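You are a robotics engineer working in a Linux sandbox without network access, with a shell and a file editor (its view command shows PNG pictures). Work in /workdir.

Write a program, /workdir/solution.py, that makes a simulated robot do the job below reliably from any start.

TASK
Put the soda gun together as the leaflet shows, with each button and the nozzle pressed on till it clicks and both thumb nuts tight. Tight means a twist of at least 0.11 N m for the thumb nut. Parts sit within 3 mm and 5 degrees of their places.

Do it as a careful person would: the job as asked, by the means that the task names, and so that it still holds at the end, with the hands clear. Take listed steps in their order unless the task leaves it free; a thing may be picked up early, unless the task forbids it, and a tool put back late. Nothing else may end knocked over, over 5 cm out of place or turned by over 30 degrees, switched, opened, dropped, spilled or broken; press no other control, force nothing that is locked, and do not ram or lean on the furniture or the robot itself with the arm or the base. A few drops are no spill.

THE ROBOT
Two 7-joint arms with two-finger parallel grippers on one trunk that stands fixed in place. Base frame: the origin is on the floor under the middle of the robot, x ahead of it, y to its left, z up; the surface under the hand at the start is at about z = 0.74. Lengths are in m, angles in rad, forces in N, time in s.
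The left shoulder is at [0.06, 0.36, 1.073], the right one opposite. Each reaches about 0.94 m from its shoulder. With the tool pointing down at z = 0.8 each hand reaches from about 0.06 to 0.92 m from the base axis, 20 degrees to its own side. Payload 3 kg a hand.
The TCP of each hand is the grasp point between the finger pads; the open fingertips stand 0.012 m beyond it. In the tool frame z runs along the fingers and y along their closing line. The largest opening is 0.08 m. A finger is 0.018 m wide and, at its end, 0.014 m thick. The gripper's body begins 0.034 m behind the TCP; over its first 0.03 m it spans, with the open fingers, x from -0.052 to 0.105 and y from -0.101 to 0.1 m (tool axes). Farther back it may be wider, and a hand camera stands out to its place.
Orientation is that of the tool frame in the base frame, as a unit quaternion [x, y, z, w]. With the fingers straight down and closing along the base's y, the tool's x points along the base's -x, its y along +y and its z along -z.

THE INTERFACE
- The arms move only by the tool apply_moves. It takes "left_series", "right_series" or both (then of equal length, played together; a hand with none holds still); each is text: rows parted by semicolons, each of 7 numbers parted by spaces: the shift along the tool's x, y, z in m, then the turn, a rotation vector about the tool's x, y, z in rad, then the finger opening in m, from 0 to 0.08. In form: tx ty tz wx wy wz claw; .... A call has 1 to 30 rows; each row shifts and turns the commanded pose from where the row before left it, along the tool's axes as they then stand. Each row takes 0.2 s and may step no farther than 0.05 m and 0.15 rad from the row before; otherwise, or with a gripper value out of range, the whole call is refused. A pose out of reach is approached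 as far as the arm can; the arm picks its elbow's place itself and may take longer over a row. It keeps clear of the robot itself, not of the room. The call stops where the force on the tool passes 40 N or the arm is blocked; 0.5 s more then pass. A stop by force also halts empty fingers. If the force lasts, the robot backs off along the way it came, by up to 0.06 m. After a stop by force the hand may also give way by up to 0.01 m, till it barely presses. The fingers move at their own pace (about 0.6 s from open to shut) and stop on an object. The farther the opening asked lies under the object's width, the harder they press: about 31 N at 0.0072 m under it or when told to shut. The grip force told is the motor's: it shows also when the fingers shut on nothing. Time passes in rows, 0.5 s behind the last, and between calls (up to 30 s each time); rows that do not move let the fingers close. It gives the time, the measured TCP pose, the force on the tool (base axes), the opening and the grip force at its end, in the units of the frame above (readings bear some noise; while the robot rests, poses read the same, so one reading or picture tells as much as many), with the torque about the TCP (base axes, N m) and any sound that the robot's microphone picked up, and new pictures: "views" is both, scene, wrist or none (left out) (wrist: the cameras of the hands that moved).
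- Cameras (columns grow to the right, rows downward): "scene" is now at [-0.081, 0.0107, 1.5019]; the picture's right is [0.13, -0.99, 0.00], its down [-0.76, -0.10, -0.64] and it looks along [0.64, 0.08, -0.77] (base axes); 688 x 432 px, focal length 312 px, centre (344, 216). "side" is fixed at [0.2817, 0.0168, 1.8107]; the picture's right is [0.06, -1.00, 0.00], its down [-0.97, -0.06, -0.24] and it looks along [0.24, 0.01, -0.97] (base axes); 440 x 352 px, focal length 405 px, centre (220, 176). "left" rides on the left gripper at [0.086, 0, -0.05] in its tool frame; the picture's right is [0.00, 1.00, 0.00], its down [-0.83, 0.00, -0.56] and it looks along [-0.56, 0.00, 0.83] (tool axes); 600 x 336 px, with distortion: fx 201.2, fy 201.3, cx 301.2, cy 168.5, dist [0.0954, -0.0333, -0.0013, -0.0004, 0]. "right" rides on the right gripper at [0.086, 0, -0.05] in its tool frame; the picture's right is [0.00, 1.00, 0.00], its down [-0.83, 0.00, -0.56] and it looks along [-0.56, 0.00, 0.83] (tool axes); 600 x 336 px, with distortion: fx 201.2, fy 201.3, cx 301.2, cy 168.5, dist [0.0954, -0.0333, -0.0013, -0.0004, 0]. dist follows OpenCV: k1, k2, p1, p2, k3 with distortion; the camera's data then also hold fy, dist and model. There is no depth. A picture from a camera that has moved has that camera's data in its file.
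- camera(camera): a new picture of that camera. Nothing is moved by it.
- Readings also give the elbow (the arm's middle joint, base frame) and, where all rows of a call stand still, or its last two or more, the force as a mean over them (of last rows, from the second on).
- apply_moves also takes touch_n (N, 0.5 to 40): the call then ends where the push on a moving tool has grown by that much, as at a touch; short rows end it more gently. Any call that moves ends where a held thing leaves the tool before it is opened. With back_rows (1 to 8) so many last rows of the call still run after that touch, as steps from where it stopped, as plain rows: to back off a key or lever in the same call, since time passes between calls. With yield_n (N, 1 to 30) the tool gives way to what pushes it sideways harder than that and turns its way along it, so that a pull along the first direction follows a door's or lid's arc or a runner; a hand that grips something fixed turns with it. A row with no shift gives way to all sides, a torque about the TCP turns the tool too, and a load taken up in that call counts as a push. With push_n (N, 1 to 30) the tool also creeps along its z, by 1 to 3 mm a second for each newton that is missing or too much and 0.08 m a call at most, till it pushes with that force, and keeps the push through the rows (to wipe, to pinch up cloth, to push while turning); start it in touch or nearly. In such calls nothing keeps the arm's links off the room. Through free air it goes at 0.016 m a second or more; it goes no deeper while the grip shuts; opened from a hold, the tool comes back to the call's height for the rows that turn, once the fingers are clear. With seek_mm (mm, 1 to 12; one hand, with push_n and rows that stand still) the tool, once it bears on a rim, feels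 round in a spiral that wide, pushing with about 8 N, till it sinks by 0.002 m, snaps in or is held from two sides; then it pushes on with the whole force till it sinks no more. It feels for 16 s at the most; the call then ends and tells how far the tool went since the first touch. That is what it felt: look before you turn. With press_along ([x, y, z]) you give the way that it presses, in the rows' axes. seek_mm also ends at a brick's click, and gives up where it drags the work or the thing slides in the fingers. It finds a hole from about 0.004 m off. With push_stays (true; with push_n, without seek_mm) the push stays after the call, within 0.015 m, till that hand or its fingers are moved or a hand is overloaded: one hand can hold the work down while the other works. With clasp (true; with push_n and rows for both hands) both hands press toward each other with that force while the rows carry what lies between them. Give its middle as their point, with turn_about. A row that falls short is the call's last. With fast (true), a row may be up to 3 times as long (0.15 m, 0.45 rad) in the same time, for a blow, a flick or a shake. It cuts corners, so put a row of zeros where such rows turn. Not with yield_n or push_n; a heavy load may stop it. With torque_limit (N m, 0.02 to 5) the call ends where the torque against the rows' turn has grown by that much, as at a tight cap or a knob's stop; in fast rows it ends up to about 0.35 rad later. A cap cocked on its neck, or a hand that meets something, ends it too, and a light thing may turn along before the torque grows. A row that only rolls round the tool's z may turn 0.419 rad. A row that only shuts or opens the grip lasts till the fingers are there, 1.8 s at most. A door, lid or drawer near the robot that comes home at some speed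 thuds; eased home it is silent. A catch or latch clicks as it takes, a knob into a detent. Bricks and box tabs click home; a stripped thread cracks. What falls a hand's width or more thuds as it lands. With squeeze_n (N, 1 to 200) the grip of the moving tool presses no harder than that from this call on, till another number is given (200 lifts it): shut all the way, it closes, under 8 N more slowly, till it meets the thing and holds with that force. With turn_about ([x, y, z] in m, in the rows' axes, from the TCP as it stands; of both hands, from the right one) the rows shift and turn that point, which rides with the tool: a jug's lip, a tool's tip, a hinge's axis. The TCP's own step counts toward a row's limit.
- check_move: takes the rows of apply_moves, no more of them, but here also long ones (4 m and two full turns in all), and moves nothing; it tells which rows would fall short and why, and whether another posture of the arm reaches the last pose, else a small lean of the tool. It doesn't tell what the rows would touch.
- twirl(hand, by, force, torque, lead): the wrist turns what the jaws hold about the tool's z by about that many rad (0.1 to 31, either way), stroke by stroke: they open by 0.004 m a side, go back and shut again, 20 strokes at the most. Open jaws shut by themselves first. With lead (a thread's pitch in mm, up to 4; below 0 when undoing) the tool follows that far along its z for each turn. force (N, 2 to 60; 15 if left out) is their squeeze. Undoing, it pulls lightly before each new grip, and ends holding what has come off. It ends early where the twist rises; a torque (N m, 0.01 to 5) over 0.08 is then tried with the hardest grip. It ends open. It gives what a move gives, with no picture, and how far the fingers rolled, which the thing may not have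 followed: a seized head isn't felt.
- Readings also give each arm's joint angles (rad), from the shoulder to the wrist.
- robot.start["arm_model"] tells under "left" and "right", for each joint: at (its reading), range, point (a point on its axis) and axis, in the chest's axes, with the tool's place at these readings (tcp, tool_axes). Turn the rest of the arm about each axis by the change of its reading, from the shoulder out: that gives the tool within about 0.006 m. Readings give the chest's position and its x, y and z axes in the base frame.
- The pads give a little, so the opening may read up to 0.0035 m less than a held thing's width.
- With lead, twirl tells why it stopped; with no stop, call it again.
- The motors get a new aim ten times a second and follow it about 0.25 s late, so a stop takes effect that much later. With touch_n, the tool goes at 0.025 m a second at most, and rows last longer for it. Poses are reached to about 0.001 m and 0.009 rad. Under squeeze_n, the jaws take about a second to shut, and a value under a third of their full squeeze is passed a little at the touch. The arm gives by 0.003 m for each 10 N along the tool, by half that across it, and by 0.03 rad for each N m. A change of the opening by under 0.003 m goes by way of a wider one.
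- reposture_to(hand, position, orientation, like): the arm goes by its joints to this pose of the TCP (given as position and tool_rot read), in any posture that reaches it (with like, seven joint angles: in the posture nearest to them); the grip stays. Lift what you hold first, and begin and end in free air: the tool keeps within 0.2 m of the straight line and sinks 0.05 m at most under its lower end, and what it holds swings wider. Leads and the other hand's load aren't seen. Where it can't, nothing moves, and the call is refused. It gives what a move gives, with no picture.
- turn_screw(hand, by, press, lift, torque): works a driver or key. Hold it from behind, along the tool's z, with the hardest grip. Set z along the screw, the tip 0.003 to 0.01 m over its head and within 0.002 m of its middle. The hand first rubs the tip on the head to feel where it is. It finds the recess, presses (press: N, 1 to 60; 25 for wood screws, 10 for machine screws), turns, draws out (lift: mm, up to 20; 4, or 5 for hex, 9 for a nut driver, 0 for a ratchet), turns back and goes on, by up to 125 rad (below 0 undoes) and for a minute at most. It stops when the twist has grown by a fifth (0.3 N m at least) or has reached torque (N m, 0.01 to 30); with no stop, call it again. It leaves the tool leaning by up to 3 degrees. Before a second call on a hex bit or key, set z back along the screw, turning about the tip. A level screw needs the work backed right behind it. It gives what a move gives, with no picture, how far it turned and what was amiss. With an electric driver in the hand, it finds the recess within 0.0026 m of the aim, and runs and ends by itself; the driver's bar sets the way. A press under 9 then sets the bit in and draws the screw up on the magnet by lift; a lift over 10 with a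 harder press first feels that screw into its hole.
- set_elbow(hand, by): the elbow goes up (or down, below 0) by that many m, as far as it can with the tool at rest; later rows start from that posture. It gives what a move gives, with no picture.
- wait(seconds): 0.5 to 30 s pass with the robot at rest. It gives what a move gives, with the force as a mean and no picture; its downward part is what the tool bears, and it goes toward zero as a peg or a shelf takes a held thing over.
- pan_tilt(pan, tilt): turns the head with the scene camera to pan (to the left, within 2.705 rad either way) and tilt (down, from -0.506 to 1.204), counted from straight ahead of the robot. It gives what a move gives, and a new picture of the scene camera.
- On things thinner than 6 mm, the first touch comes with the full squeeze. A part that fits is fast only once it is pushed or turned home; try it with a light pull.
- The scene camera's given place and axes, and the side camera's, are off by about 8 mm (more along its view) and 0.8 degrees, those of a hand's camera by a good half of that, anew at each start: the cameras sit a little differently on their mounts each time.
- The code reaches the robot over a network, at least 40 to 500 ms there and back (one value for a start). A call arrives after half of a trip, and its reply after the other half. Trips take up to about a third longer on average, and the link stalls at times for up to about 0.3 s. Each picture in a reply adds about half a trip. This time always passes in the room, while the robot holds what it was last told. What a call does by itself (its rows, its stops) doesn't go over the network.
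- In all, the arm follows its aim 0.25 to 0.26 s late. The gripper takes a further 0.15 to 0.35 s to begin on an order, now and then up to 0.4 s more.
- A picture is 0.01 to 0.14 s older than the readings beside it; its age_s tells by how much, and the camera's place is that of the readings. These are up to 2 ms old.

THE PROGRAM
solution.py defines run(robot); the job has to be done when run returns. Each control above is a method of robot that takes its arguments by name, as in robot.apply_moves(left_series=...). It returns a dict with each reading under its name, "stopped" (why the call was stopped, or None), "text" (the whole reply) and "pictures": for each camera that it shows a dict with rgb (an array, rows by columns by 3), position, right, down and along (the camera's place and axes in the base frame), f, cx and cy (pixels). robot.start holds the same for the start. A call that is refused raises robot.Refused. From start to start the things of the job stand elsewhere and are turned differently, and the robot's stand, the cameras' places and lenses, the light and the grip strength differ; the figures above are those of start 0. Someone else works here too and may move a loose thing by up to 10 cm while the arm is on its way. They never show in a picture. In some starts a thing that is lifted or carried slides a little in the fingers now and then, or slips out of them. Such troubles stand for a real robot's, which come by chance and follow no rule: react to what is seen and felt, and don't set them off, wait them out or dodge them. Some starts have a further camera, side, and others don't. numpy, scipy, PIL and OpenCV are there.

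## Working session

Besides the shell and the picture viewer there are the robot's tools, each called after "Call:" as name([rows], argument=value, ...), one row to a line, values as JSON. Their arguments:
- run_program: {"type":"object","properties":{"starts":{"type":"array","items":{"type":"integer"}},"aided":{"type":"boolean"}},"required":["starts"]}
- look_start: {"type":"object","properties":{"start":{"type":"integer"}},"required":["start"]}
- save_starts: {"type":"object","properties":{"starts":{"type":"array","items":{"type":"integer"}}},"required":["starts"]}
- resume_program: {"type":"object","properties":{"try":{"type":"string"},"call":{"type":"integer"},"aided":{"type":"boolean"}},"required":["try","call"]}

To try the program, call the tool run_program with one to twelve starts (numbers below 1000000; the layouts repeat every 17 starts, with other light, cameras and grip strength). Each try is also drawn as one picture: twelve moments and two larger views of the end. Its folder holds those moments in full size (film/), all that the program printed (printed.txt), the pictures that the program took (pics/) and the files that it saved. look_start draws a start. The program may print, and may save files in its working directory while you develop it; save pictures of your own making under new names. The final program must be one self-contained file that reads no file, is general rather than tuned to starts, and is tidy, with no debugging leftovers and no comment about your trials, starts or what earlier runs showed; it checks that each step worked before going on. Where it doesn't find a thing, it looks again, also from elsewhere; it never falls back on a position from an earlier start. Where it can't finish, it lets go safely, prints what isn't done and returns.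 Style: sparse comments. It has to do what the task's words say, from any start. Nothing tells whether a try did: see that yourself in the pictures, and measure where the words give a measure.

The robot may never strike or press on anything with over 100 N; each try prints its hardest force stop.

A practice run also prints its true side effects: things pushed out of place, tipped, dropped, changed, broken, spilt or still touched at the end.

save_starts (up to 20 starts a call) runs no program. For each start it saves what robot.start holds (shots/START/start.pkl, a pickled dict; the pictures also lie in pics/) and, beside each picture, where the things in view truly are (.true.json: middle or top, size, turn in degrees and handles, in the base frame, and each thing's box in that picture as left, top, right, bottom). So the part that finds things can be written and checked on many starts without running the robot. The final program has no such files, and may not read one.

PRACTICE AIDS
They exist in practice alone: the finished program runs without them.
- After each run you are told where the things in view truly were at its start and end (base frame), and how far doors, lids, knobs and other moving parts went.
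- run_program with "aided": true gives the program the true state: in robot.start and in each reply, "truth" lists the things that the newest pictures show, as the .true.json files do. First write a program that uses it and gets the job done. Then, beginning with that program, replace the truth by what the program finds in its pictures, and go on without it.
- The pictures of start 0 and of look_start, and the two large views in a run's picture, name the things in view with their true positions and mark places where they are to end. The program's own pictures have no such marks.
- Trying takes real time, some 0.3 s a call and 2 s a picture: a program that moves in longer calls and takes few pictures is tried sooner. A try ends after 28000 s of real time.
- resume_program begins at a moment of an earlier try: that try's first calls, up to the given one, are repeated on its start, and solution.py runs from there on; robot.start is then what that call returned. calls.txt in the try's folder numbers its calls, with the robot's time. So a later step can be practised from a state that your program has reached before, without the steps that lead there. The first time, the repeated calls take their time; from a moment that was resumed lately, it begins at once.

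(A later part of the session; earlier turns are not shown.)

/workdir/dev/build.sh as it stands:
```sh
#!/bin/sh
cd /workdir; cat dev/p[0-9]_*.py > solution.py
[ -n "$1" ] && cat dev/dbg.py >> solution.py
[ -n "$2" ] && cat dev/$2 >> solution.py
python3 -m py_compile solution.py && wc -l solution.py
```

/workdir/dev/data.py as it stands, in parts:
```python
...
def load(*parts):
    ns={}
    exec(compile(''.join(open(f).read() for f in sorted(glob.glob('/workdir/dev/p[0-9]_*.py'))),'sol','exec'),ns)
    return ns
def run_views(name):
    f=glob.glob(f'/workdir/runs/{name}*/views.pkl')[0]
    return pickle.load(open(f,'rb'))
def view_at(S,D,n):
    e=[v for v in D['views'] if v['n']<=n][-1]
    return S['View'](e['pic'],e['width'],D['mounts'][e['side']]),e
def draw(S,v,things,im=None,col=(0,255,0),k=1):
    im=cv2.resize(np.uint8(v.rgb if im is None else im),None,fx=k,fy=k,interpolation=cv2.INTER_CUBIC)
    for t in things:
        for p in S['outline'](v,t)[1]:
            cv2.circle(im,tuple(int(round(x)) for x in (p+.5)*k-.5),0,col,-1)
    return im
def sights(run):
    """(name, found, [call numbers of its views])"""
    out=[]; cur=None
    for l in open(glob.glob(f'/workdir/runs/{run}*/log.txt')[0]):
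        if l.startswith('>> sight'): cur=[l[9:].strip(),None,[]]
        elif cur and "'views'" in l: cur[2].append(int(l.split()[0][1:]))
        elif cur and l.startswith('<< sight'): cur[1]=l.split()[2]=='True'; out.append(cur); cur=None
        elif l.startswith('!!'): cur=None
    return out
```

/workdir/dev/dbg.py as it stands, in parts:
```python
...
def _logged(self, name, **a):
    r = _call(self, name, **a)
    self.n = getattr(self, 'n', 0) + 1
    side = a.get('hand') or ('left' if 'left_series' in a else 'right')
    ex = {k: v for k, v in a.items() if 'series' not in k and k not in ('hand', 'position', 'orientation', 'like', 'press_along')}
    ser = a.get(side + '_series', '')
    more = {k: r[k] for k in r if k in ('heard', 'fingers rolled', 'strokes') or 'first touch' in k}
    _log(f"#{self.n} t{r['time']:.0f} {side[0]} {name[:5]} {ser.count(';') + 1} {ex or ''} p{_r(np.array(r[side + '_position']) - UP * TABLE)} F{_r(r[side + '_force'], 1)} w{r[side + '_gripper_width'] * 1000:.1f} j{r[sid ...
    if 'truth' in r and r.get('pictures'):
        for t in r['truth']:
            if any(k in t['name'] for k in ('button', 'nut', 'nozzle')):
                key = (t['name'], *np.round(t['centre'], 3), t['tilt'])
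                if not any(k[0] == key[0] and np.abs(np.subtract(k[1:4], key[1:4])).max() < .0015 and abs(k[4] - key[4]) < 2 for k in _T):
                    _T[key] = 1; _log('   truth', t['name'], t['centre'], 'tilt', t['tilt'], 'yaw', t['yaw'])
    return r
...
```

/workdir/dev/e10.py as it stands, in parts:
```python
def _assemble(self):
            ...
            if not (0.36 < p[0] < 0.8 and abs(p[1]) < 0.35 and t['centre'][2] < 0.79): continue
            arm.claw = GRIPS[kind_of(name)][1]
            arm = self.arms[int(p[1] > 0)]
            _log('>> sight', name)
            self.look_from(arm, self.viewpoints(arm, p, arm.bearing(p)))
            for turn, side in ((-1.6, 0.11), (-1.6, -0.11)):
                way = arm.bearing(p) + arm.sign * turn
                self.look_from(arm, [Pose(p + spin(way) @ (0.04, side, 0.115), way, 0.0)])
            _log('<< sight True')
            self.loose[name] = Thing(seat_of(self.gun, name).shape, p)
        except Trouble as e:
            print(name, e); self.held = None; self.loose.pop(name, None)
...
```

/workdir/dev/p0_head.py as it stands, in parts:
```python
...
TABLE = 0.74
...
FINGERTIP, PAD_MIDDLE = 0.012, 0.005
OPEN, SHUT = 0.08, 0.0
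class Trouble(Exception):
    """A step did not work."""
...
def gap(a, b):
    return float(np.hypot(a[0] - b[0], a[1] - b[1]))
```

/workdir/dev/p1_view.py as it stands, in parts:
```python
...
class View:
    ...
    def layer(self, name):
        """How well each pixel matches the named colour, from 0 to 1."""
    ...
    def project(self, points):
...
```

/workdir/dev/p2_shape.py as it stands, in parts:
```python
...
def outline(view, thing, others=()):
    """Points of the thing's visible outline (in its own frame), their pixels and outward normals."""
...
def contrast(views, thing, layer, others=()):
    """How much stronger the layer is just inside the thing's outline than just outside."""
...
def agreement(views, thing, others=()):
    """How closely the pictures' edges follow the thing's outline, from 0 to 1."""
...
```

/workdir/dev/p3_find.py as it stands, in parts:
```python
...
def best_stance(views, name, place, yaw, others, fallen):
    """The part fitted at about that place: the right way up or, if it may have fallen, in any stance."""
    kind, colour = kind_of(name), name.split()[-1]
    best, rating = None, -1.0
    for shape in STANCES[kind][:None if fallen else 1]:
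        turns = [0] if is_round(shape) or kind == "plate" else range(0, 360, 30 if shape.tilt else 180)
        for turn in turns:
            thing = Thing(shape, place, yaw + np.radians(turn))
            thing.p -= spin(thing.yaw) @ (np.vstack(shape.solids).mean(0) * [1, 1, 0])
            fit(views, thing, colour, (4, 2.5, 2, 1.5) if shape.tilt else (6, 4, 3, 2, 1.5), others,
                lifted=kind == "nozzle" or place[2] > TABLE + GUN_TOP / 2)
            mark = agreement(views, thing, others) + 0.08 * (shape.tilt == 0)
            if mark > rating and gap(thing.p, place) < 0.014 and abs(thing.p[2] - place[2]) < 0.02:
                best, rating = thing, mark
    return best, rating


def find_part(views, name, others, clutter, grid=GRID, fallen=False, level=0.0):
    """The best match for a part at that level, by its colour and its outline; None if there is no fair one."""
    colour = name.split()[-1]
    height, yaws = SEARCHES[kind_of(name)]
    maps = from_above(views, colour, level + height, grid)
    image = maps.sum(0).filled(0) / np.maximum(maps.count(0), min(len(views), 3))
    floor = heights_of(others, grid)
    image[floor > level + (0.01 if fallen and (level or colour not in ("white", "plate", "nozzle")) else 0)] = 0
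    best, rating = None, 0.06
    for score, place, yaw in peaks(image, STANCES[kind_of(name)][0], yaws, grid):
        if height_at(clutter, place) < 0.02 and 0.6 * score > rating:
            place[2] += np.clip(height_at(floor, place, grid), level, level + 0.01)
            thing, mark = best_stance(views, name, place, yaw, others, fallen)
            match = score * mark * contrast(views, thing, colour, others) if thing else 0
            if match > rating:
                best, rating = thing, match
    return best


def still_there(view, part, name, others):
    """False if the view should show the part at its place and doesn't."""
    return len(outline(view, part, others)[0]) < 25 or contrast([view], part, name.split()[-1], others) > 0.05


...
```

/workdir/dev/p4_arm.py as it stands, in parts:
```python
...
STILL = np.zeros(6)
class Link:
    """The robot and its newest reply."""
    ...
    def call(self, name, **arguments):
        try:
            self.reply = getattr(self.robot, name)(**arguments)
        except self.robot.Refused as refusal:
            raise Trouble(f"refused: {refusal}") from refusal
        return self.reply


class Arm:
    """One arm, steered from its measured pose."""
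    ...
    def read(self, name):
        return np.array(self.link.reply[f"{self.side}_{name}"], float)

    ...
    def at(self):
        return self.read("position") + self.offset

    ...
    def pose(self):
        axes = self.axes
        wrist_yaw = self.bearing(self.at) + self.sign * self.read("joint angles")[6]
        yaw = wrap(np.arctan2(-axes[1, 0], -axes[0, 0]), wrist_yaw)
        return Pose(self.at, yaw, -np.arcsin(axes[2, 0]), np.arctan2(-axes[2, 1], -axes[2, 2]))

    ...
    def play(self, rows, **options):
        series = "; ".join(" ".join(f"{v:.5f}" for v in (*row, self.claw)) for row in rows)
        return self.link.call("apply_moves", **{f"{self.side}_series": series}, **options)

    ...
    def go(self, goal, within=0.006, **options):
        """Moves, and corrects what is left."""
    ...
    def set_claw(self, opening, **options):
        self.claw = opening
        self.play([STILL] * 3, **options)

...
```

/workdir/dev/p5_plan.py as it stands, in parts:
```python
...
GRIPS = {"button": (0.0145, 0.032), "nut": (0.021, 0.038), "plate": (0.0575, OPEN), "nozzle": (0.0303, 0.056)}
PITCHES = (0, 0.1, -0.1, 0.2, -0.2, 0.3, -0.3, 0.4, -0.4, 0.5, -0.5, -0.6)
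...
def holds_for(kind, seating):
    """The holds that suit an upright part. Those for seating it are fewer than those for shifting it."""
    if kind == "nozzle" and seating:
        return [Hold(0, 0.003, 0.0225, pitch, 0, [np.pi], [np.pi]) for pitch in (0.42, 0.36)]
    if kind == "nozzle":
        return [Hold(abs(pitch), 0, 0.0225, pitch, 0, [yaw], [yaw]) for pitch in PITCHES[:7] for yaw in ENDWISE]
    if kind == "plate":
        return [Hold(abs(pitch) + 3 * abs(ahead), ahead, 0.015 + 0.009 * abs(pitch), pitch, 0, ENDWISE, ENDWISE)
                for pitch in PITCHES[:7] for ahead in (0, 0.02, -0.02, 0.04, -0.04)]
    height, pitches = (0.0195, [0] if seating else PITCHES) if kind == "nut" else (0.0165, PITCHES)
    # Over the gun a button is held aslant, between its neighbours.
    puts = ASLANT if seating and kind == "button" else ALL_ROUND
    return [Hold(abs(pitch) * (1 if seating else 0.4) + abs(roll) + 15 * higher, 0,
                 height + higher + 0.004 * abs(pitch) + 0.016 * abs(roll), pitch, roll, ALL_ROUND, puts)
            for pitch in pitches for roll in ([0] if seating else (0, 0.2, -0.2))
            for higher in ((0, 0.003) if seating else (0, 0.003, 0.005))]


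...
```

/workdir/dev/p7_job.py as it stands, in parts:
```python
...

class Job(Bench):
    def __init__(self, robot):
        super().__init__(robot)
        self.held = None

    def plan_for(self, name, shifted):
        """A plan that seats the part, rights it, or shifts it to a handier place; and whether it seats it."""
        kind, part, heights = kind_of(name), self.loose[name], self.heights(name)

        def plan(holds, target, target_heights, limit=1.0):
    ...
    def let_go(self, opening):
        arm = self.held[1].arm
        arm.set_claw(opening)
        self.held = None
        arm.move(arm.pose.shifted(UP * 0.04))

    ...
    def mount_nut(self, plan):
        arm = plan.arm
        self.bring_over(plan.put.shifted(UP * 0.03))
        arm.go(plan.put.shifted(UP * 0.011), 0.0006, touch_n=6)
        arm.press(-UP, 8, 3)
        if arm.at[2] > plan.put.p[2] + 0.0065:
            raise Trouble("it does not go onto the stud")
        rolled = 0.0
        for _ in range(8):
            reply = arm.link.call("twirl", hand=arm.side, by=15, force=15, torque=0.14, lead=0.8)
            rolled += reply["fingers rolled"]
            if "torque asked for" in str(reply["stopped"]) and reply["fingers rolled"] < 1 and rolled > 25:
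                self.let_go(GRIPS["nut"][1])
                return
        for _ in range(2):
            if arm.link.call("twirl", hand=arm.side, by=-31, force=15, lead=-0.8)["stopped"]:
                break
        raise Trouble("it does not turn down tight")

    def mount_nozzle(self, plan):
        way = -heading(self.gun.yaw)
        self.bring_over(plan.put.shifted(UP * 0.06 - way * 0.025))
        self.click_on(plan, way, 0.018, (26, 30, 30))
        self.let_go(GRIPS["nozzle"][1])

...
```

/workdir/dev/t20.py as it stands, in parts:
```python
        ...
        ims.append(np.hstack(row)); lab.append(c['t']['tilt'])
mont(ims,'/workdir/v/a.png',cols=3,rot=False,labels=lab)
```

```bash
cd /workdir; grep -n 'twirl' runs/020_start48/log.txt | cut -c1-220; cat > dev/e13.py <<'EOF'

def run(robot):
    link = Link(robot)
    side = "right" if robot.start["right_position"][2] < 0.9 else "left"
    arm = Arm(link, side); arm.claw = 0.036
    def nuts():
        r = arm.play([STILL], views="wrist")
        return [(t['centre'], t['yaw']) for t in r['truth'] if 'nut' in t['name']], [t for t in r['truth'] if 'nut' in t['name']][:1]
    print(nuts())
    p = arm.pose
    arm.go(p._replace(p=np.array([p.p[0], p.p[1], TABLE + 0.1])), 0.0007)
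    for _ in range(4):
        r = link.call("twirl", hand=side, by=15, force=15, torque=0.14, lead=0.1)
        print(r["fingers rolled"], r["strokes"], r["stopped"], arm.at, r.get("heard"))
        arm.claw = 0.036
        print(nuts()[0])
    print(r["text"])
EOF
sh dev/build.sh "" e13.py
```

```text
289:#222 t553 l twirl 1 {'by': 15, 'force': 15, 'torque': 0.14, 'lead': 0.8} p[682.9, 75.0, 98.1] F[0.3, 0.5, 0.4] w34.1 j0.5 e0.32 {'fingers rolled': 14.992, 'strokes': 6} 
290:#223 t617 l twirl 1 {'by': 15, 'force': 15, 'torque': 0.14, 'lead': 0.8} p[683.0, 74.9, 98.6] F[-0.1, 0.0, 0.4] w33.1 j0.5 e0.32 {'fingers rolled': 14.992, 'strokes': 7} 
291:#224 t665 l twirl 1 {'by': 15, 'force': 15, 'torque': 0.14, 'lead': 0.8} p[683.1, 75.0, 98.2] F[0.0, -0.2, 0.0] w32.8 j0.4 e0.31 {'fingers rolled': 6.999, 'strokes': 6} the twist at the wrist rose to the torque asked
292:#225 t679 l twirl 1 {'by': 15, 'force': 15, 'torque': 0.14, 'lead': 0.8} p[683.1, 75.1, 98.1] F[0.6, -0.6, 0.6] w33.1 j0.4 e0.31 {'fingers rolled': 0.017, 'strokes': 2} the twist at the wrist rose to the torque asked
328:#253 t796 r twirl 1 {'by': 15, 'force': 15, 'torque': 0.14, 'lead': 0.8} p[683.2, -34.9, 96.9] F[-0.3, -0.4, 0.3] w33.3 j0.2 e-0.25 {'fingers rolled': 13.02, 'strokes': 7} the twist at the wrist rose to the torque as
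329:#254 t812 r twirl 1 {'by': 15, 'force': 15, 'torque': 0.14, 'lead': 0.8} p[683.1, -34.9, 97.0] F[0.0, 1.4, -0.1] w34.2 j0.1 e-0.24 {'fingers rolled': 0.332, 'strokes': 2} the twist at the wrist rose to the torque ask
330:#255 t878 r twirl 1 {'by': 15, 'force': 15, 'torque': 0.14, 'lead': 0.8} p[683.2, -34.7, 97.1] F[-0.1, 0.3, 0.3] w34.1 j0.2 e-0.26 {'fingers rolled': 8.535, 'strokes': 9} 
331:#256 t942 r twirl 1 {'by': 15, 'force': 15, 'torque': 0.14, 'lead': 0.8} p[683.2, -34.8, 96.7] F[0.4, 0.0, 0.1] w33.1 j0.2 e-0.26 {'fingers rolled': 12.078, 'strokes': 8} 
332:#257 t957 r twirl 1 {'by': 15, 'force': 15, 'torque': 0.14, 'lead': 0.8} p[682.9, -35.1, 96.9] F[-0.9, 0.8, 0.7] w33.1 j0.1 e-0.24 {'fingers rolled': 0.646, 'strokes': 2} the twist at the wrist rose to the torque ask
1150 solution.py
```

Call:
resume_program(try="020_start47", call=297, aided=true)

```text
start 47: the program ran to its end; ended at 1205 s after 10 calls; force stops 0; side effects: none; picture: runs/021_start47/film.png
truly, at the start (base frame, m): button plate middle [0.515, -0.248, 0.744], turned -59.0 degrees; red button middle [0.41, 0.044, 0.748], turned -38.0 degrees; green button middle [0.506, 0.045, 0.748], turned 91.0 degrees; blue button middle [0.484, -0.067, 0.748], turned 30.0 degrees; yellow button middle [0.807, -0.035, 0.748], turned -18.0 degrees; white button middle [0.745, 0.053, 0.748], turned 123.0 degrees; orange button middle [0.799, -0.174, 0.748], turned 100.0 degrees; thumb nut middle [0.689, -0.078, 0.75], turned 139.0 degrees; thumb nut middle [0.658, 0.033, 0.75], turned 40.0 degrees; nozzle middle [0.765, 0.124, 0.765], turned -167.0 degrees; yellow dasher middle [0.623, 0.343, 0.776], turned 90.0 degrees; nozzle rest middle [0.768, 0.115, 0.747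], turned -69.0 degrees; red dasher middle [0.623, 0.401, 0.776], turned 90.0 degrees; dust cap middle [0.708, 0.355, 0.75], turned 90.0 degrees; drying block middle [0.623, 0.43, 0.75], turned -90.0 degrees; dust cap middle [0.768, 0.355, 0.75], turned 90.0 degrees
truly, at the end (base frame, m): button plate middle [0.733, -0.13, 0.81], turned -90.0 degrees; red button middle [0.746, -0.104, 0.816], turned -60.0 degrees; green button middle [0.746, -0.13, 0.816], turned 78.0 degrees; blue button middle [0.746, -0.156, 0.816], turned 33.0 degrees; yellow button middle [0.72, -0.104, 0.816], turned -150.0 degrees; white button middle [0.72, -0.13, 0.816], turned 121.0 degrees; orange button middle [0.72, -0.156, 0.816], turned 140.0 degrees; thumb nut middle [0.733, -0.185, 0.825], turned 16.0 degrees; thumb nut middle [0.733, -0.075, 0.825], turned -17.0 degrees; nozzle middle [0.765, 0.124, 0.765], turned -167.0 degrees; leaflet middle [0.991, -0.062, 0.873], turned -96.0 degrees; nozzle rest middle [0.768, 0.115, 0.747], turned -69.0 degrees; red dasher middle [0.623, 0.401, 0.776], turned 90.0 degrees; yellow dasher middle [0.623, 0.343, 0.776], turned 90.0 degrees; purple dasher middle [0.623, 0.459, 0.776], turned 90.0 degrees
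([([0.733, -0.185, 0.826], -152.0), ([0.733, -0.075, 0.825], -17.0)], [{'name': 'thumb nut', 'centre': [0.733, -0.185, 0.826], 'size': [0.022, 0.022, 0.02], 'yaw': -152.0, 'tilt': 0, 'foot_top_z': [0.815, 0.836]}])
3.124 5 the twist at the wrist rose to the torque asked for [ 0.733  -0.1848  0.8402] None
[([0.733, -0.185, 0.825], 16.0), ([0.733, -0.075, 0.825], -17.0)]
0.035 2 the twist at the wrist rose to the torque asked for [ 0.7331 -0.1847  0.84  ] None
[([0.733, -0.185, 0.825], 16.0), ([0.733, -0.075, 0.825], -17.0)]
0.035 2 the twist at the wrist rose to the torque asked for [ 0.7331 -0.1845  0.84  ] None
[([0.733, -0.185, 0.825], 16.0), ([0.733, -0.075, 0.825], -17.0)]
0.314 2 the twist at the wrist rose to the torque asked for [ 0.7332 -0.1846  0.8399] None
[([0.733, -0.185, 0.825], 16.0), ([0.733, -0.075, 0.825], -17.0)]
time: 1203.8
left_position: [0.4003, 0.3906, 1.1497]
left_tool_rot: [0.002, 1.0, -0.001, 0.001]
left_force: [-0.2, 0.8, 0.6]
left_mean force: [0.23, 0.07, 0.02]
left_moment: [0.0, 0.02, 0.01]
left_gripper_width: 0.0801
left_gripper_force: 0.1
left_joint angles: [-0.093, -0.695, 0.002, 2.508, 0.003, 1.328, -0.096]
left_elbow: [-0.0781, 0.3466, 1.369]
right_position: [0.7332, -0.1846, 0.8399]
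right_tool_rot: [-0.387, 0.922, 0.006, -0.002]
right_force: [0.3, -0.3, 0.6]
right_mean force: [-0.01, 0.0, -0.2]
right_moment: [0.0, -0.03, -0.03]
right_gripper_width: 0.0333
right_gripper_force: 0.0
right_joint angles: [0.101, 0.745, 0.18, 1.592, -0.152, 0.822, -0.456]
right_elbow: [0.3304, -0.3179, 1.2518]
chest position: [0.0, -0.0001, 1.0729]
chest axes: [[1.0, 0.0, 0.0], [0.0, 1.0, 0.0], [0.0, 0.0, 1.0]]
head pan, tilt: [-0.14, 0.843]
fingers rolled: 0.314
strokes: 2
stopped: the twist at the wrist rose to the torque asked for
```

```bash
cd /workdir
cat > dev/e14.py <<'EOF'

def run(robot):
    link = Link(robot)
    arm = Arm(link, "right"); arm.claw = 0.036
    def nuts():
        r = arm.play([STILL], views="wrist")
        return [t['yaw'] for t in r['truth'] if 'nut' in t['name']][0]
    p = arm.pose
    arm.go(p._replace(p=np.array([p.p[0], p.p[1], TABLE + 0.1])), 0.0007)
    r = link.call("twirl", hand="right", by=15, force=15, torque=0.14, lead=0.1)
    print(r["fingers rolled"], r["stopped"])
    arm.set_claw(SHUT, squeeze_n=200)
    print(nuts(), arm.read("moment"))
    for k in range(30):
        r = arm.play([[0, 0, 0, 0, 0, 0.015 if k < 14 else 0.04], STILL, STILL])
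        m = arm.read("moment")[2]
        print(k, round(np.degrees(arm.pose.yaw), 1), m, r.get("heard") or '', nuts(), arm.read("moment")[2], sep=' ', end='; ')
EOF
sh dev/build.sh "" e14.py
```

```text
1150 solution.py
```

Call:
resume_program(try="020_start47", call=297, aided=true)

```text
start 47: the program ran to its end; ended at 1227 s after 64 calls; force stops 0; side effects: gun nut0 is still touched; picture: runs/022_start47/film.png
truly, at the start (base frame, m): button plate middle [0.515, -0.248, 0.744], turned -59.0 degrees; red button middle [0.41, 0.044, 0.748], turned -38.0 degrees; green button middle [0.506, 0.045, 0.748], turned 91.0 degrees; blue button middle [0.484, -0.067, 0.748], turned 30.0 degrees; yellow button middle [0.807, -0.035, 0.748], turned -18.0 degrees; white button middle [0.745, 0.053, 0.748], turned 123.0 degrees; orange button middle [0.799, -0.174, 0.748], turned 100.0 degrees; thumb nut middle [0.689, -0.078, 0.75], turned 139.0 degrees; thumb nut middle [0.658, 0.033, 0.75], turned 40.0 degrees; nozzle middle [0.765, 0.124, 0.765], turned -167.0 degrees; yellow dasher middle [0.623, 0.343, 0.776], turned 90.0 degrees; nozzle rest middle [0.768, 0.115, 0.747], turned -69.0 degrees; red dasher middle [0.623, 0.401, 0.776], turned 90.0 degrees; dust cap middle [0.708, 0.355, 0.75], turned 90.0 degrees; drying block middle [0.623, 0.43, 0.75], turned -90.0 degrees; dust cap middle [0.768, 0.355, 0.75], turned 90.0 degrees
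truly, at the end (base frame, m): button plate middle [0.733, -0.13, 0.81], turned -90.0 degrees; red button middle [0.746, -0.104, 0.816], turned -60.0 degrees; green button middle [0.746, -0.13, 0.816], turned 78.0 degrees; blue button middle [0.746, -0.156, 0.816], turned 33.0 degrees; yellow button middle [0.72, -0.104, 0.816], turned -150.0 degrees; white button middle [0.72, -0.13, 0.816], turned 121.0 degrees; orange button middle [0.72, -0.156, 0.816], turned 140.0 degrees; thumb nut middle [0.733, -0.185, 0.825], turned 5.0 degrees; thumb nut middle [0.733, -0.075, 0.825], turned -17.0 degrees; nozzle middle [0.765, 0.124, 0.765], turned -167.0 degrees; leaflet middle [0.991, -0.062, 0.873], turned -96.0 degrees; nozzle rest middle [0.768, 0.115, 0.747], turned -69.0 degrees; red dasher middle [0.623, 0.401, 0.776], turned 90.0 degrees; yellow dasher middle [0.623, 0.343, 0.776], turned 90.0 degrees; purple dasher middle [0.623, 0.459, 0.776], turned 90.0 degrees
3.368 the twist at the wrist rose to the torque asked for
17.0 [0.04 0.06 0.  ]
0 68.2 0.09  16.0 0.17; 1 67.3 0.08  16.0 0.06; 2 66.5 0.09  15.0 0.07; 3 65.6 0.14  14.0 0.04; 4 64.7 0.05  13.0 0.07; 5 64.2 0.12  13.0 0.18; 6 63.3 0.1  12.0 0.1; 7 62.4 0.13  11.0 0.03; 8 61.3 0.09  11.0 0.07; 9 60.5 0.2  10.0 0.05; 10 59.5 0.22  10.0 0.04; 11 59.0 0.12  10.0 0.15; 12 58.2 0.11  9.0 0.14; 13 57.2 0.17  9.0 0.08; 14 54.9 0.06  9.0 0.0; 15 52.5 0.04  8.0 0.19; 16 50.1 0.04  8.0 0.11; 17 47.9 0.09  8.0 0.02; 18 45.5 -0.06  8.0 -0.1; 19 43.4 0.18  8.0 0.06; 20 41.2 0.07  8.0 0.0; 21 38.9 0.14  7.0 0.01; 22 36.6 0.08  7.0 0.2; 23 34.6 0.19  6.0 0.19; 24 31.8 0.12  6.0 0.1; 25 29.9 0.23  6.0 0.06; 26 27.4 0.0  6.0 0.11; 27 25.1 0.2  5.0 -0.03; 28 22.5 0.09  5.0 0.0; 29 20.5 0.13  5.0 -0.02;
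```

```bash
cd /workdir; grep -l twirl dev/e*.py; grep -n -B3 -A10 twirl dev/e[1-9].py | cut -c1-170 | head -70; for f in $(grep -l -i -E 'rolled|twirl' runs/00*/printed.txt runs/01[0-4]*/printed.txt); do echo == $f; grep -i -E 'rolled|twirl' $f | cut -c1-260 | tail -12; done | head -60
```

```text
dev/e13.py
dev/e14.py
dev/e5.py
dev/e5.py-30-    d.tell(h, 'seek')
dev/e5.py-31-    d.snap(h)
dev/e5.py-32-    for i in range(5):
dev/e5.py:33:        d.last = robot.twirl(hand=h, by=12, force=15, torque=0.14, lead=0.8)
dev/e5.py-34-        d.claw[h] = d.last[h + '_gripper_width']
dev/e5.py:35:        d.tell(h, 'twirl')
dev/e5.py-36-        d.snap(h)
dev/e5.py-37-    d.go(h, gun(0.055, 0, .14))
dev/e5.py-38-    d.go(h, [0.5, -0.3, 1.0], down(0))
dev/e5.py-39-    h = 'left'
dev/e5.py-40-    yaw = 1.9065 - np.pi
dev/e5.py-41-    c = [0.682 + 0.003, 0.2337 - 0.008]
dev/e5.py-42-    d.go(h, c + [0.88], down(yaw), claw=0.05, tag='')
dev/e5.py-43-    d.fine(h, c + [0.80], down(yaw))
dev/e5.py-44-    d.fine(h, c + [0.769], down(yaw))
dev/e5.py-45-    d.go(h, claw=0, rest=2, tag='shut')
== runs/006_start0/printed.txt
twirl r t202.1 [684.   74.5 838.2]  F [0.7, 0.4, 0.1] M [0.03, 0.01, 0.01] w 0.0333 0.0 st rose to the torque asked for ['fingers rolled: 1.902', 'strokes: 3']
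twirl r t272.2 [682.5  74.5 838. ]  F [-0.5, 1.1, 0.0] M [0.0, 0.02, 0.0] w 0.034 0.1  ['fingers rolled: 12.008', 'strokes: 8']
twirl r t341.1 [682.8  74.4 837.7]  F [0.2, 0.3, 0.1] M [-0.02, 0.02, -0.01] w 0.0339 0.0  ['fingers rolled: 12.008', 'strokes: 8']
twirl r t415.9 [683.8  74.6 838.5]  F [0.6, -0.8, 0.1] M [0.04, -0.02, -0.02] w 0.033 0.0 st rose to the torque asked for ['fingers rolled: 9.844', 'strokes: 9']
twirl r t429.2 [683.6  74.7 838.7]  F [0.3, 0.2, 0.5] M [0.01, 0.0, -0.01] w 0.033 0.0 st rose to the torque asked for ['fingers rolled: 0.035', 'strokes: 2']
```

```bash
cd /workdir; cat > dev/e15.py <<'EOF'

def run(robot):
    link = Link(robot)
    arm = Arm(link, "right"); arm.claw = 0.036
    def nuts():
        arm.claw = 0.036
        r = arm.play([STILL], views="wrist")
        return min((gap(t['centre'], arm.at), t['yaw']) for t in r['truth'] if 'nut' in t['name'])[1]
    p = arm.pose
    arm.go(p._replace(p=np.array([p.p[0], p.p[1], TABLE + 0.0995])), 0.0007)
    print(nuts())
    for tq in (0.04, 0.04, 0.06, 0.08, 0.1, 0.12, 0.14, 0.14, 0.17, 0.17, 0.2, 0.2, 0.25, 0.25, 0.3, 0.3, 0.4, 0.5, 0.7):
        r = link.call("twirl", hand="right", by=6, force=15, torque=tq, lead=0.05)
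        print(tq, r["fingers rolled"], r["strokes"], r["stopped"], r.get("heard") or '', nuts())
EOF
sh dev/build.sh "" e15.py
```

```text
1147 solution.py
```

Call:
resume_program(try="020_start47", call=297, aided=true)

```text
start 47: the program ran to its end; ended at 1587 s after 40 calls; force stops 0; side effects: none; picture: runs/023_start47/film.png
truly, at the start (base frame, m): button plate middle [0.515, -0.248, 0.744], turned -59.0 degrees; red button middle [0.41, 0.044, 0.748], turned -38.0 degrees; green button middle [0.506, 0.045, 0.748], turned 91.0 degrees; blue button middle [0.484, -0.067, 0.748], turned 30.0 degrees; yellow button middle [0.807, -0.035, 0.748], turned -18.0 degrees; white button middle [0.745, 0.053, 0.748], turned 123.0 degrees; orange button middle [0.799, -0.174, 0.748], turned 100.0 degrees; thumb nut middle [0.689, -0.078, 0.75], turned 139.0 degrees; thumb nut middle [0.658, 0.033, 0.75], turned 40.0 degrees; nozzle middle [0.765, 0.124, 0.765], turned -167.0 degrees; yellow dasher middle [0.623, 0.343, 0.776], turned 90.0 degrees; nozzle rest middle [0.768, 0.115, 0.747], turned -69.0 degrees; red dasher middle [0.623, 0.401, 0.776], turned 90.0 degrees; dust cap middle [0.708, 0.355, 0.75], turned 90.0 degrees; drying block middle [0.623, 0.43, 0.75], turned -90.0 degrees; dust cap middle [0.768, 0.355, 0.75], turned 90.0 degrees
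truly, at the end (base frame, m): button plate middle [0.733, -0.13, 0.81], turned -90.0 degrees; red button middle [0.746, -0.104, 0.816], turned -60.0 degrees; green button middle [0.746, -0.13, 0.816], turned 78.0 degrees; blue button middle [0.746, -0.156, 0.816], turned 33.0 degrees; yellow button middle [0.72, -0.104, 0.816], turned -150.0 degrees; white button middle [0.72, -0.13, 0.816], turned 121.0 degrees; orange button middle [0.72, -0.156, 0.816], turned 140.0 degrees; thumb nut middle [0.733, -0.185, 0.825], turned 5.0 degrees; thumb nut middle [0.733, -0.075, 0.825], turned -16.0 degrees; nozzle middle [0.765, 0.124, 0.765], turned -167.0 degrees; leaflet middle [0.991, -0.062, 0.873], turned -96.0 degrees; nozzle rest middle [0.768, 0.115, 0.747], turned -69.0 degrees; red dasher middle [0.623, 0.401, 0.776], turned 90.0 degrees; yellow dasher middle [0.623, 0.343, 0.776], turned 90.0 degrees; purple dasher middle [0.623, 0.459, 0.776], turned 90.0 degrees
-152.0
0.04 2.845 7 the twist at the wrist rose to the torque asked for  42.0
0.04 0.035 2 the twist at the wrist rose to the torque asked for  37.0
0.06 0.035 2 the twist at the wrist rose to the torque asked for  31.0
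0.08 0.035 2 the twist at the wrist rose to the torque asked for  28.0
0.1 0.035 2 the twist at the wrist rose to the torque asked for  27.0
0.12 0.035 2 the twist at the wrist rose to the torque asked for  22.0
0.14 0.035 2 the twist at the wrist rose to the torque asked for  19.0
0.14 0.035 2 the twist at the wrist rose to the torque asked for  18.0
0.17 0.384 2 the twist at the wrist rose to the torque asked for  17.0
0.17 0.401 2 the twist at the wrist rose to the torque asked for  17.0
0.2 1.955 4 the twist at the wrist rose to the torque asked for  19.0
0.2 6.004 4 None  14.0
0.25 6.004 3 None  11.0
0.25 4.974 4 the twist at the wrist rose to the torque asked for  9.0
0.3 6.004 3 None  7.0
0.3 6.004 4 None  7.0
0.4 6.004 4 None  6.0
0.5 6.004 4 None  5.0
0.7 6.004 4 None  5.0
```

```bash
cd /workdir
python3 - <<'EOF'
p='dev/p5_plan.py'; s=open(p).read()
old='''    height, pitches = (0.0195, [0] if seating else PITCHES) if kind == "nut" else (0.0165, PITCHES)
'''
new='''    height = 0.0165 if kind == "button" else 0.0225 if seating else 0.0195
    pitches = [0] if seating and kind == "nut" else PITCHES
'''
assert old in s; open(p,'w').write(s.replace(old,new))
p='dev/p7_job.py'; s=open(p).read()
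old=s[s.index("        rolled = 0.0\n"):s.index("    def mount_nozzle")]
new='''        if not self.turn_down(arm):
            for _ in range(2):
                if arm.link.call("twirl", hand=arm.side, by=-31, force=15, lead=-0.8)["stopped"]:
                    break
            raise Trouble("it does not turn down tight")
        # A slow turn with the hardest grip takes the twist safely past the mark.
        arm.set_claw(SHUT, squeeze_n=200)
        arm.play([[0, 0, 0, 0, 0, 0.012]] * 25, torque_limit=0.4)
        self.let_go(GRIPS["nut"][1])

    def turn_down(self, arm):
        """Twirls the nut down its thread; tells whether it then stands the twist twice."""
        rolled, stood = 0.0, False
        for _ in range(9):
            # The hand follows the thread only while the fingertips clear the buttons.
            lead = float(np.clip((arm.at[2] - OVER_BUTTONS) / 0.0024, 0.05, 0.8))
            reply = arm.link.call("twirl", hand=arm.side, by=15, force=15, torque=0.125, lead=lead)
            rolled += reply["fingers rolled"]
            stands = "torque asked for" in str(reply["stopped"])
            if stood and stands and reply["fingers rolled"] < 0.5 and rolled > THREAD:
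                return True
            stood = stands
        return False

'''
s=s.replace(old,new)
s=s.replace('''class Job(Bench):
''','''OVER_BUTTONS = TABLE + 0.0875 + FINGERTIP
THREAD = 33  # rad that a nut turns at the least


class Job(Bench):
''')
open(p,'w').write(s)
p='dev/dbg.py'; s=open(p).read()
s=s.replace('''w{r[side + '_gripper_width'] * 1000:.1f}''','''w{r[side + '_gripper_width'] * 1000:.1f} g{r[side + '_gripper_force']:.0f} m{r[side + '_moment'][2]}''')
s=s.replace('''key = (t['name'], *np.round(t['centre'], 3), t['tilt'])''','''key = (t['name'], *np.round(t['centre'], 3), t['tilt'] + (t['yaw'] * 3 if 'nut' in t['name'] else 0))''')
open(p,'w').write(s)
EOF
sed -n '/def mount_nut/,/def mount_nozzle/p' dev/p7_job.py
cat > dev/t27.py <<'EOF'
from data import *
S=load()
ims=[]
for run in sys.argv[1:]:
    D=run_views(run); L=open(glob.glob(f'/workdir/runs/{run}*/log.txt')[0]).read().split('\n')
    last=None
    for i,l in enumerate(L):
        if l.startswith('<< sight True'): last=l
        if l.startswith('<< approach') and l.endswith('False'):
            n=int([x for x in L[:i] if x.startswith('#')][-1].split()[0][1:])
            nxt=next(x for x in L[i:] if x.startswith('<< sight'))
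            p=np.array(eval(last[last.index('['):last.index(']')+1]))/1000+[0,0,.74]
            name=l[12:-6]; th=S['Thing'](S['STANCES'][S['kind_of'](name)][0],p)
            v,e=view_at(S,D,n); c=v.project(p+[0,0,.01]).astype(int)
            print(run,n,name,last[14:],'->',nxt[9:],round(S['contrast']([v],th,name.split()[-1]),3),round(S['agreement']([v],th),2),len(S['outline'](v,th)[0]))
            sl=(slice(max(0,(c[1]-50)*2),(c[1]+50)*2),slice((c[0]-50)*2,(c[0]+50)*2))
            ims.append(np.vstack([cv2.resize(draw(S,v,[th],k=2)[sl],(200,200)),cv2.resize(draw(S,v,[th],im=np.dstack([v.layer(name.split()[-1])*255]*3),k=2)[sl],(200,200))]))
cv2.imwrite('/workdir/v/a.png',np.hstack(ims)[...,::-1])
EOF
cd dev; python3 t27.py 020_start34 020_start38 020_start41 020_start45 020_start49 020_start50
```

```text
    def mount_nut(self, plan):
        arm = plan.arm
        self.bring_over(plan.put.shifted(UP * 0.03))
        arm.go(plan.put.shifted(UP * 0.011), 0.0006, touch_n=6)
        arm.press(-UP, 8, 3)
        if arm.at[2] > plan.put.p[2] + 0.0065:
            raise Trouble("it does not go onto the stud")
        if not self.turn_down(arm):
            for _ in range(2):
                if arm.link.call("twirl", hand=arm.side, by=-31, force=15, lead=-0.8)["stopped"]:
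                    break
            raise Trouble("it does not turn down tight")
        # A slow turn with the hardest grip takes the twist safely past the mark.
        arm.set_claw(SHUT, squeeze_n=200)
        arm.play([[0, 0, 0, 0, 0, 0.012]] * 25, torque_limit=0.4)
        self.let_go(GRIPS["nut"][1])

    def turn_down(self, arm):
        """Twirls the nut down its thread; tells whether it then stands the twist twice."""
        rolled, stood = 0.0, False
        for _ in range(9):
            # The hand follows the thread only while the fingertips clear the buttons.
            lead = float(np.clip((arm.at[2] - OVER_BUTTONS) / 0.0024, 0.05, 0.8))
            reply = arm.link.call("twirl", hand=arm.side, by=15, force=15, torque=0.125, lead=lead)
            rolled += reply["fingers rolled"]
            stands = "torque asked for" in str(reply["stopped"])
            if stood and stands and reply["fingers rolled"] < 0.5 and rolled > THREAD:
                return True
            stood = stands
        return False

    def mount_nozzle(self, plan):
020_start34 310 rear nut [597.9, -77.3, -0.0] yaw -25 tilt 0 -> True [507.7, -72.6, 0.0] yaw 18 tilt 0 -0.001 0.08 60
020_start34 325 rear nut [508.3, -72.9, 0.0] yaw -13 tilt 0 -> True [682.7, 233.8, 9.5] yaw 111 tilt 0 0.017 0.47 61
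020_start38 212 orange [626.1, -23.7, -0.0] yaw -5 tilt 0 -> True [626.2, -23.6, -0.0] yaw -2 tilt 0 -0.063 0.39 54
020_start38 222 orange [626.2, -23.6, -0.0] yaw -2 tilt 0 -> True [515.6, -118.4, 0.0] yaw 151 tilt 0 -0.045 0.39 53
020_start38 330 rear nut [625.8, -149.2, 0.0] yaw -3 tilt 0 -> True [625.7, -148.8, -0.0] yaw 8 tilt 0 0.003 0.33 60
020_start41 227 front nut [585.1, -140.4, 0.0] yaw -21 tilt 0 -> True [585.5, -140.3, -0.0] yaw 3 tilt 0 0.023 0.37 61
020_start45 149 white [518.8, 223.7, 0.0] yaw 3 tilt 0 -> True [585.1, 226.4, -0.0] yaw 3 tilt 0 0.0 0.11 54
020_start49 230 front nut [512.8, -190.4, 0.0] yaw -27 tilt 0 -> True [568.0, -230.3, 0.0] yaw -5 tilt 0 0.004 0.09 59
020_start50 54 red [786.2, 247.0, 0.0] yaw -14 tilt 0 -> True [801.2, 155.4, 0.0] yaw 3 tilt 0 0.0 0.11 57
```

View /workdir/v/a.png

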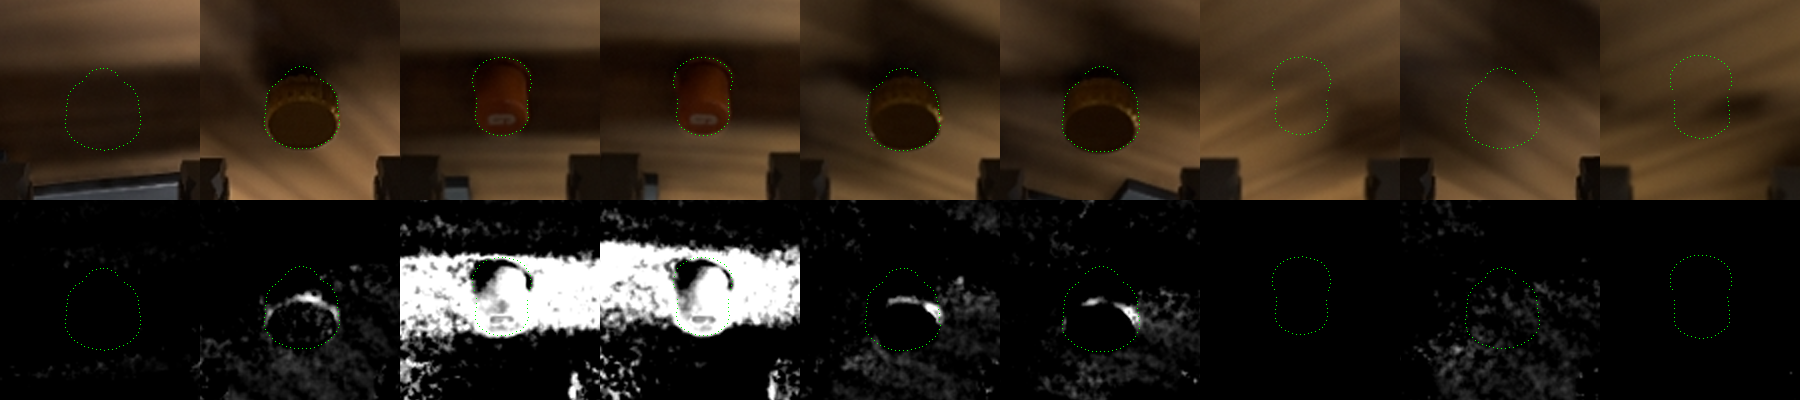

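```bash
cd /workdir; python3 - <<'EOF'
p='dev/p3_find.py'; s=open(p).read()
old='''    return len(outline(view, part, others)[0]) < 25 or contrast([view], part, name.split()[-1], others) > 0.05
'''
new='''    return (len(outline(view, part, others)[0]) < 25 or agreement([view], part, others) > 0.28
            or contrast([view], part, name.split()[-1], others) > 0.05)
'''
assert old in s; open(p,'w').write(s.replace(old,new))
EOF
sh dev/build.sh dbg
```

```text
1221 solution.py
```

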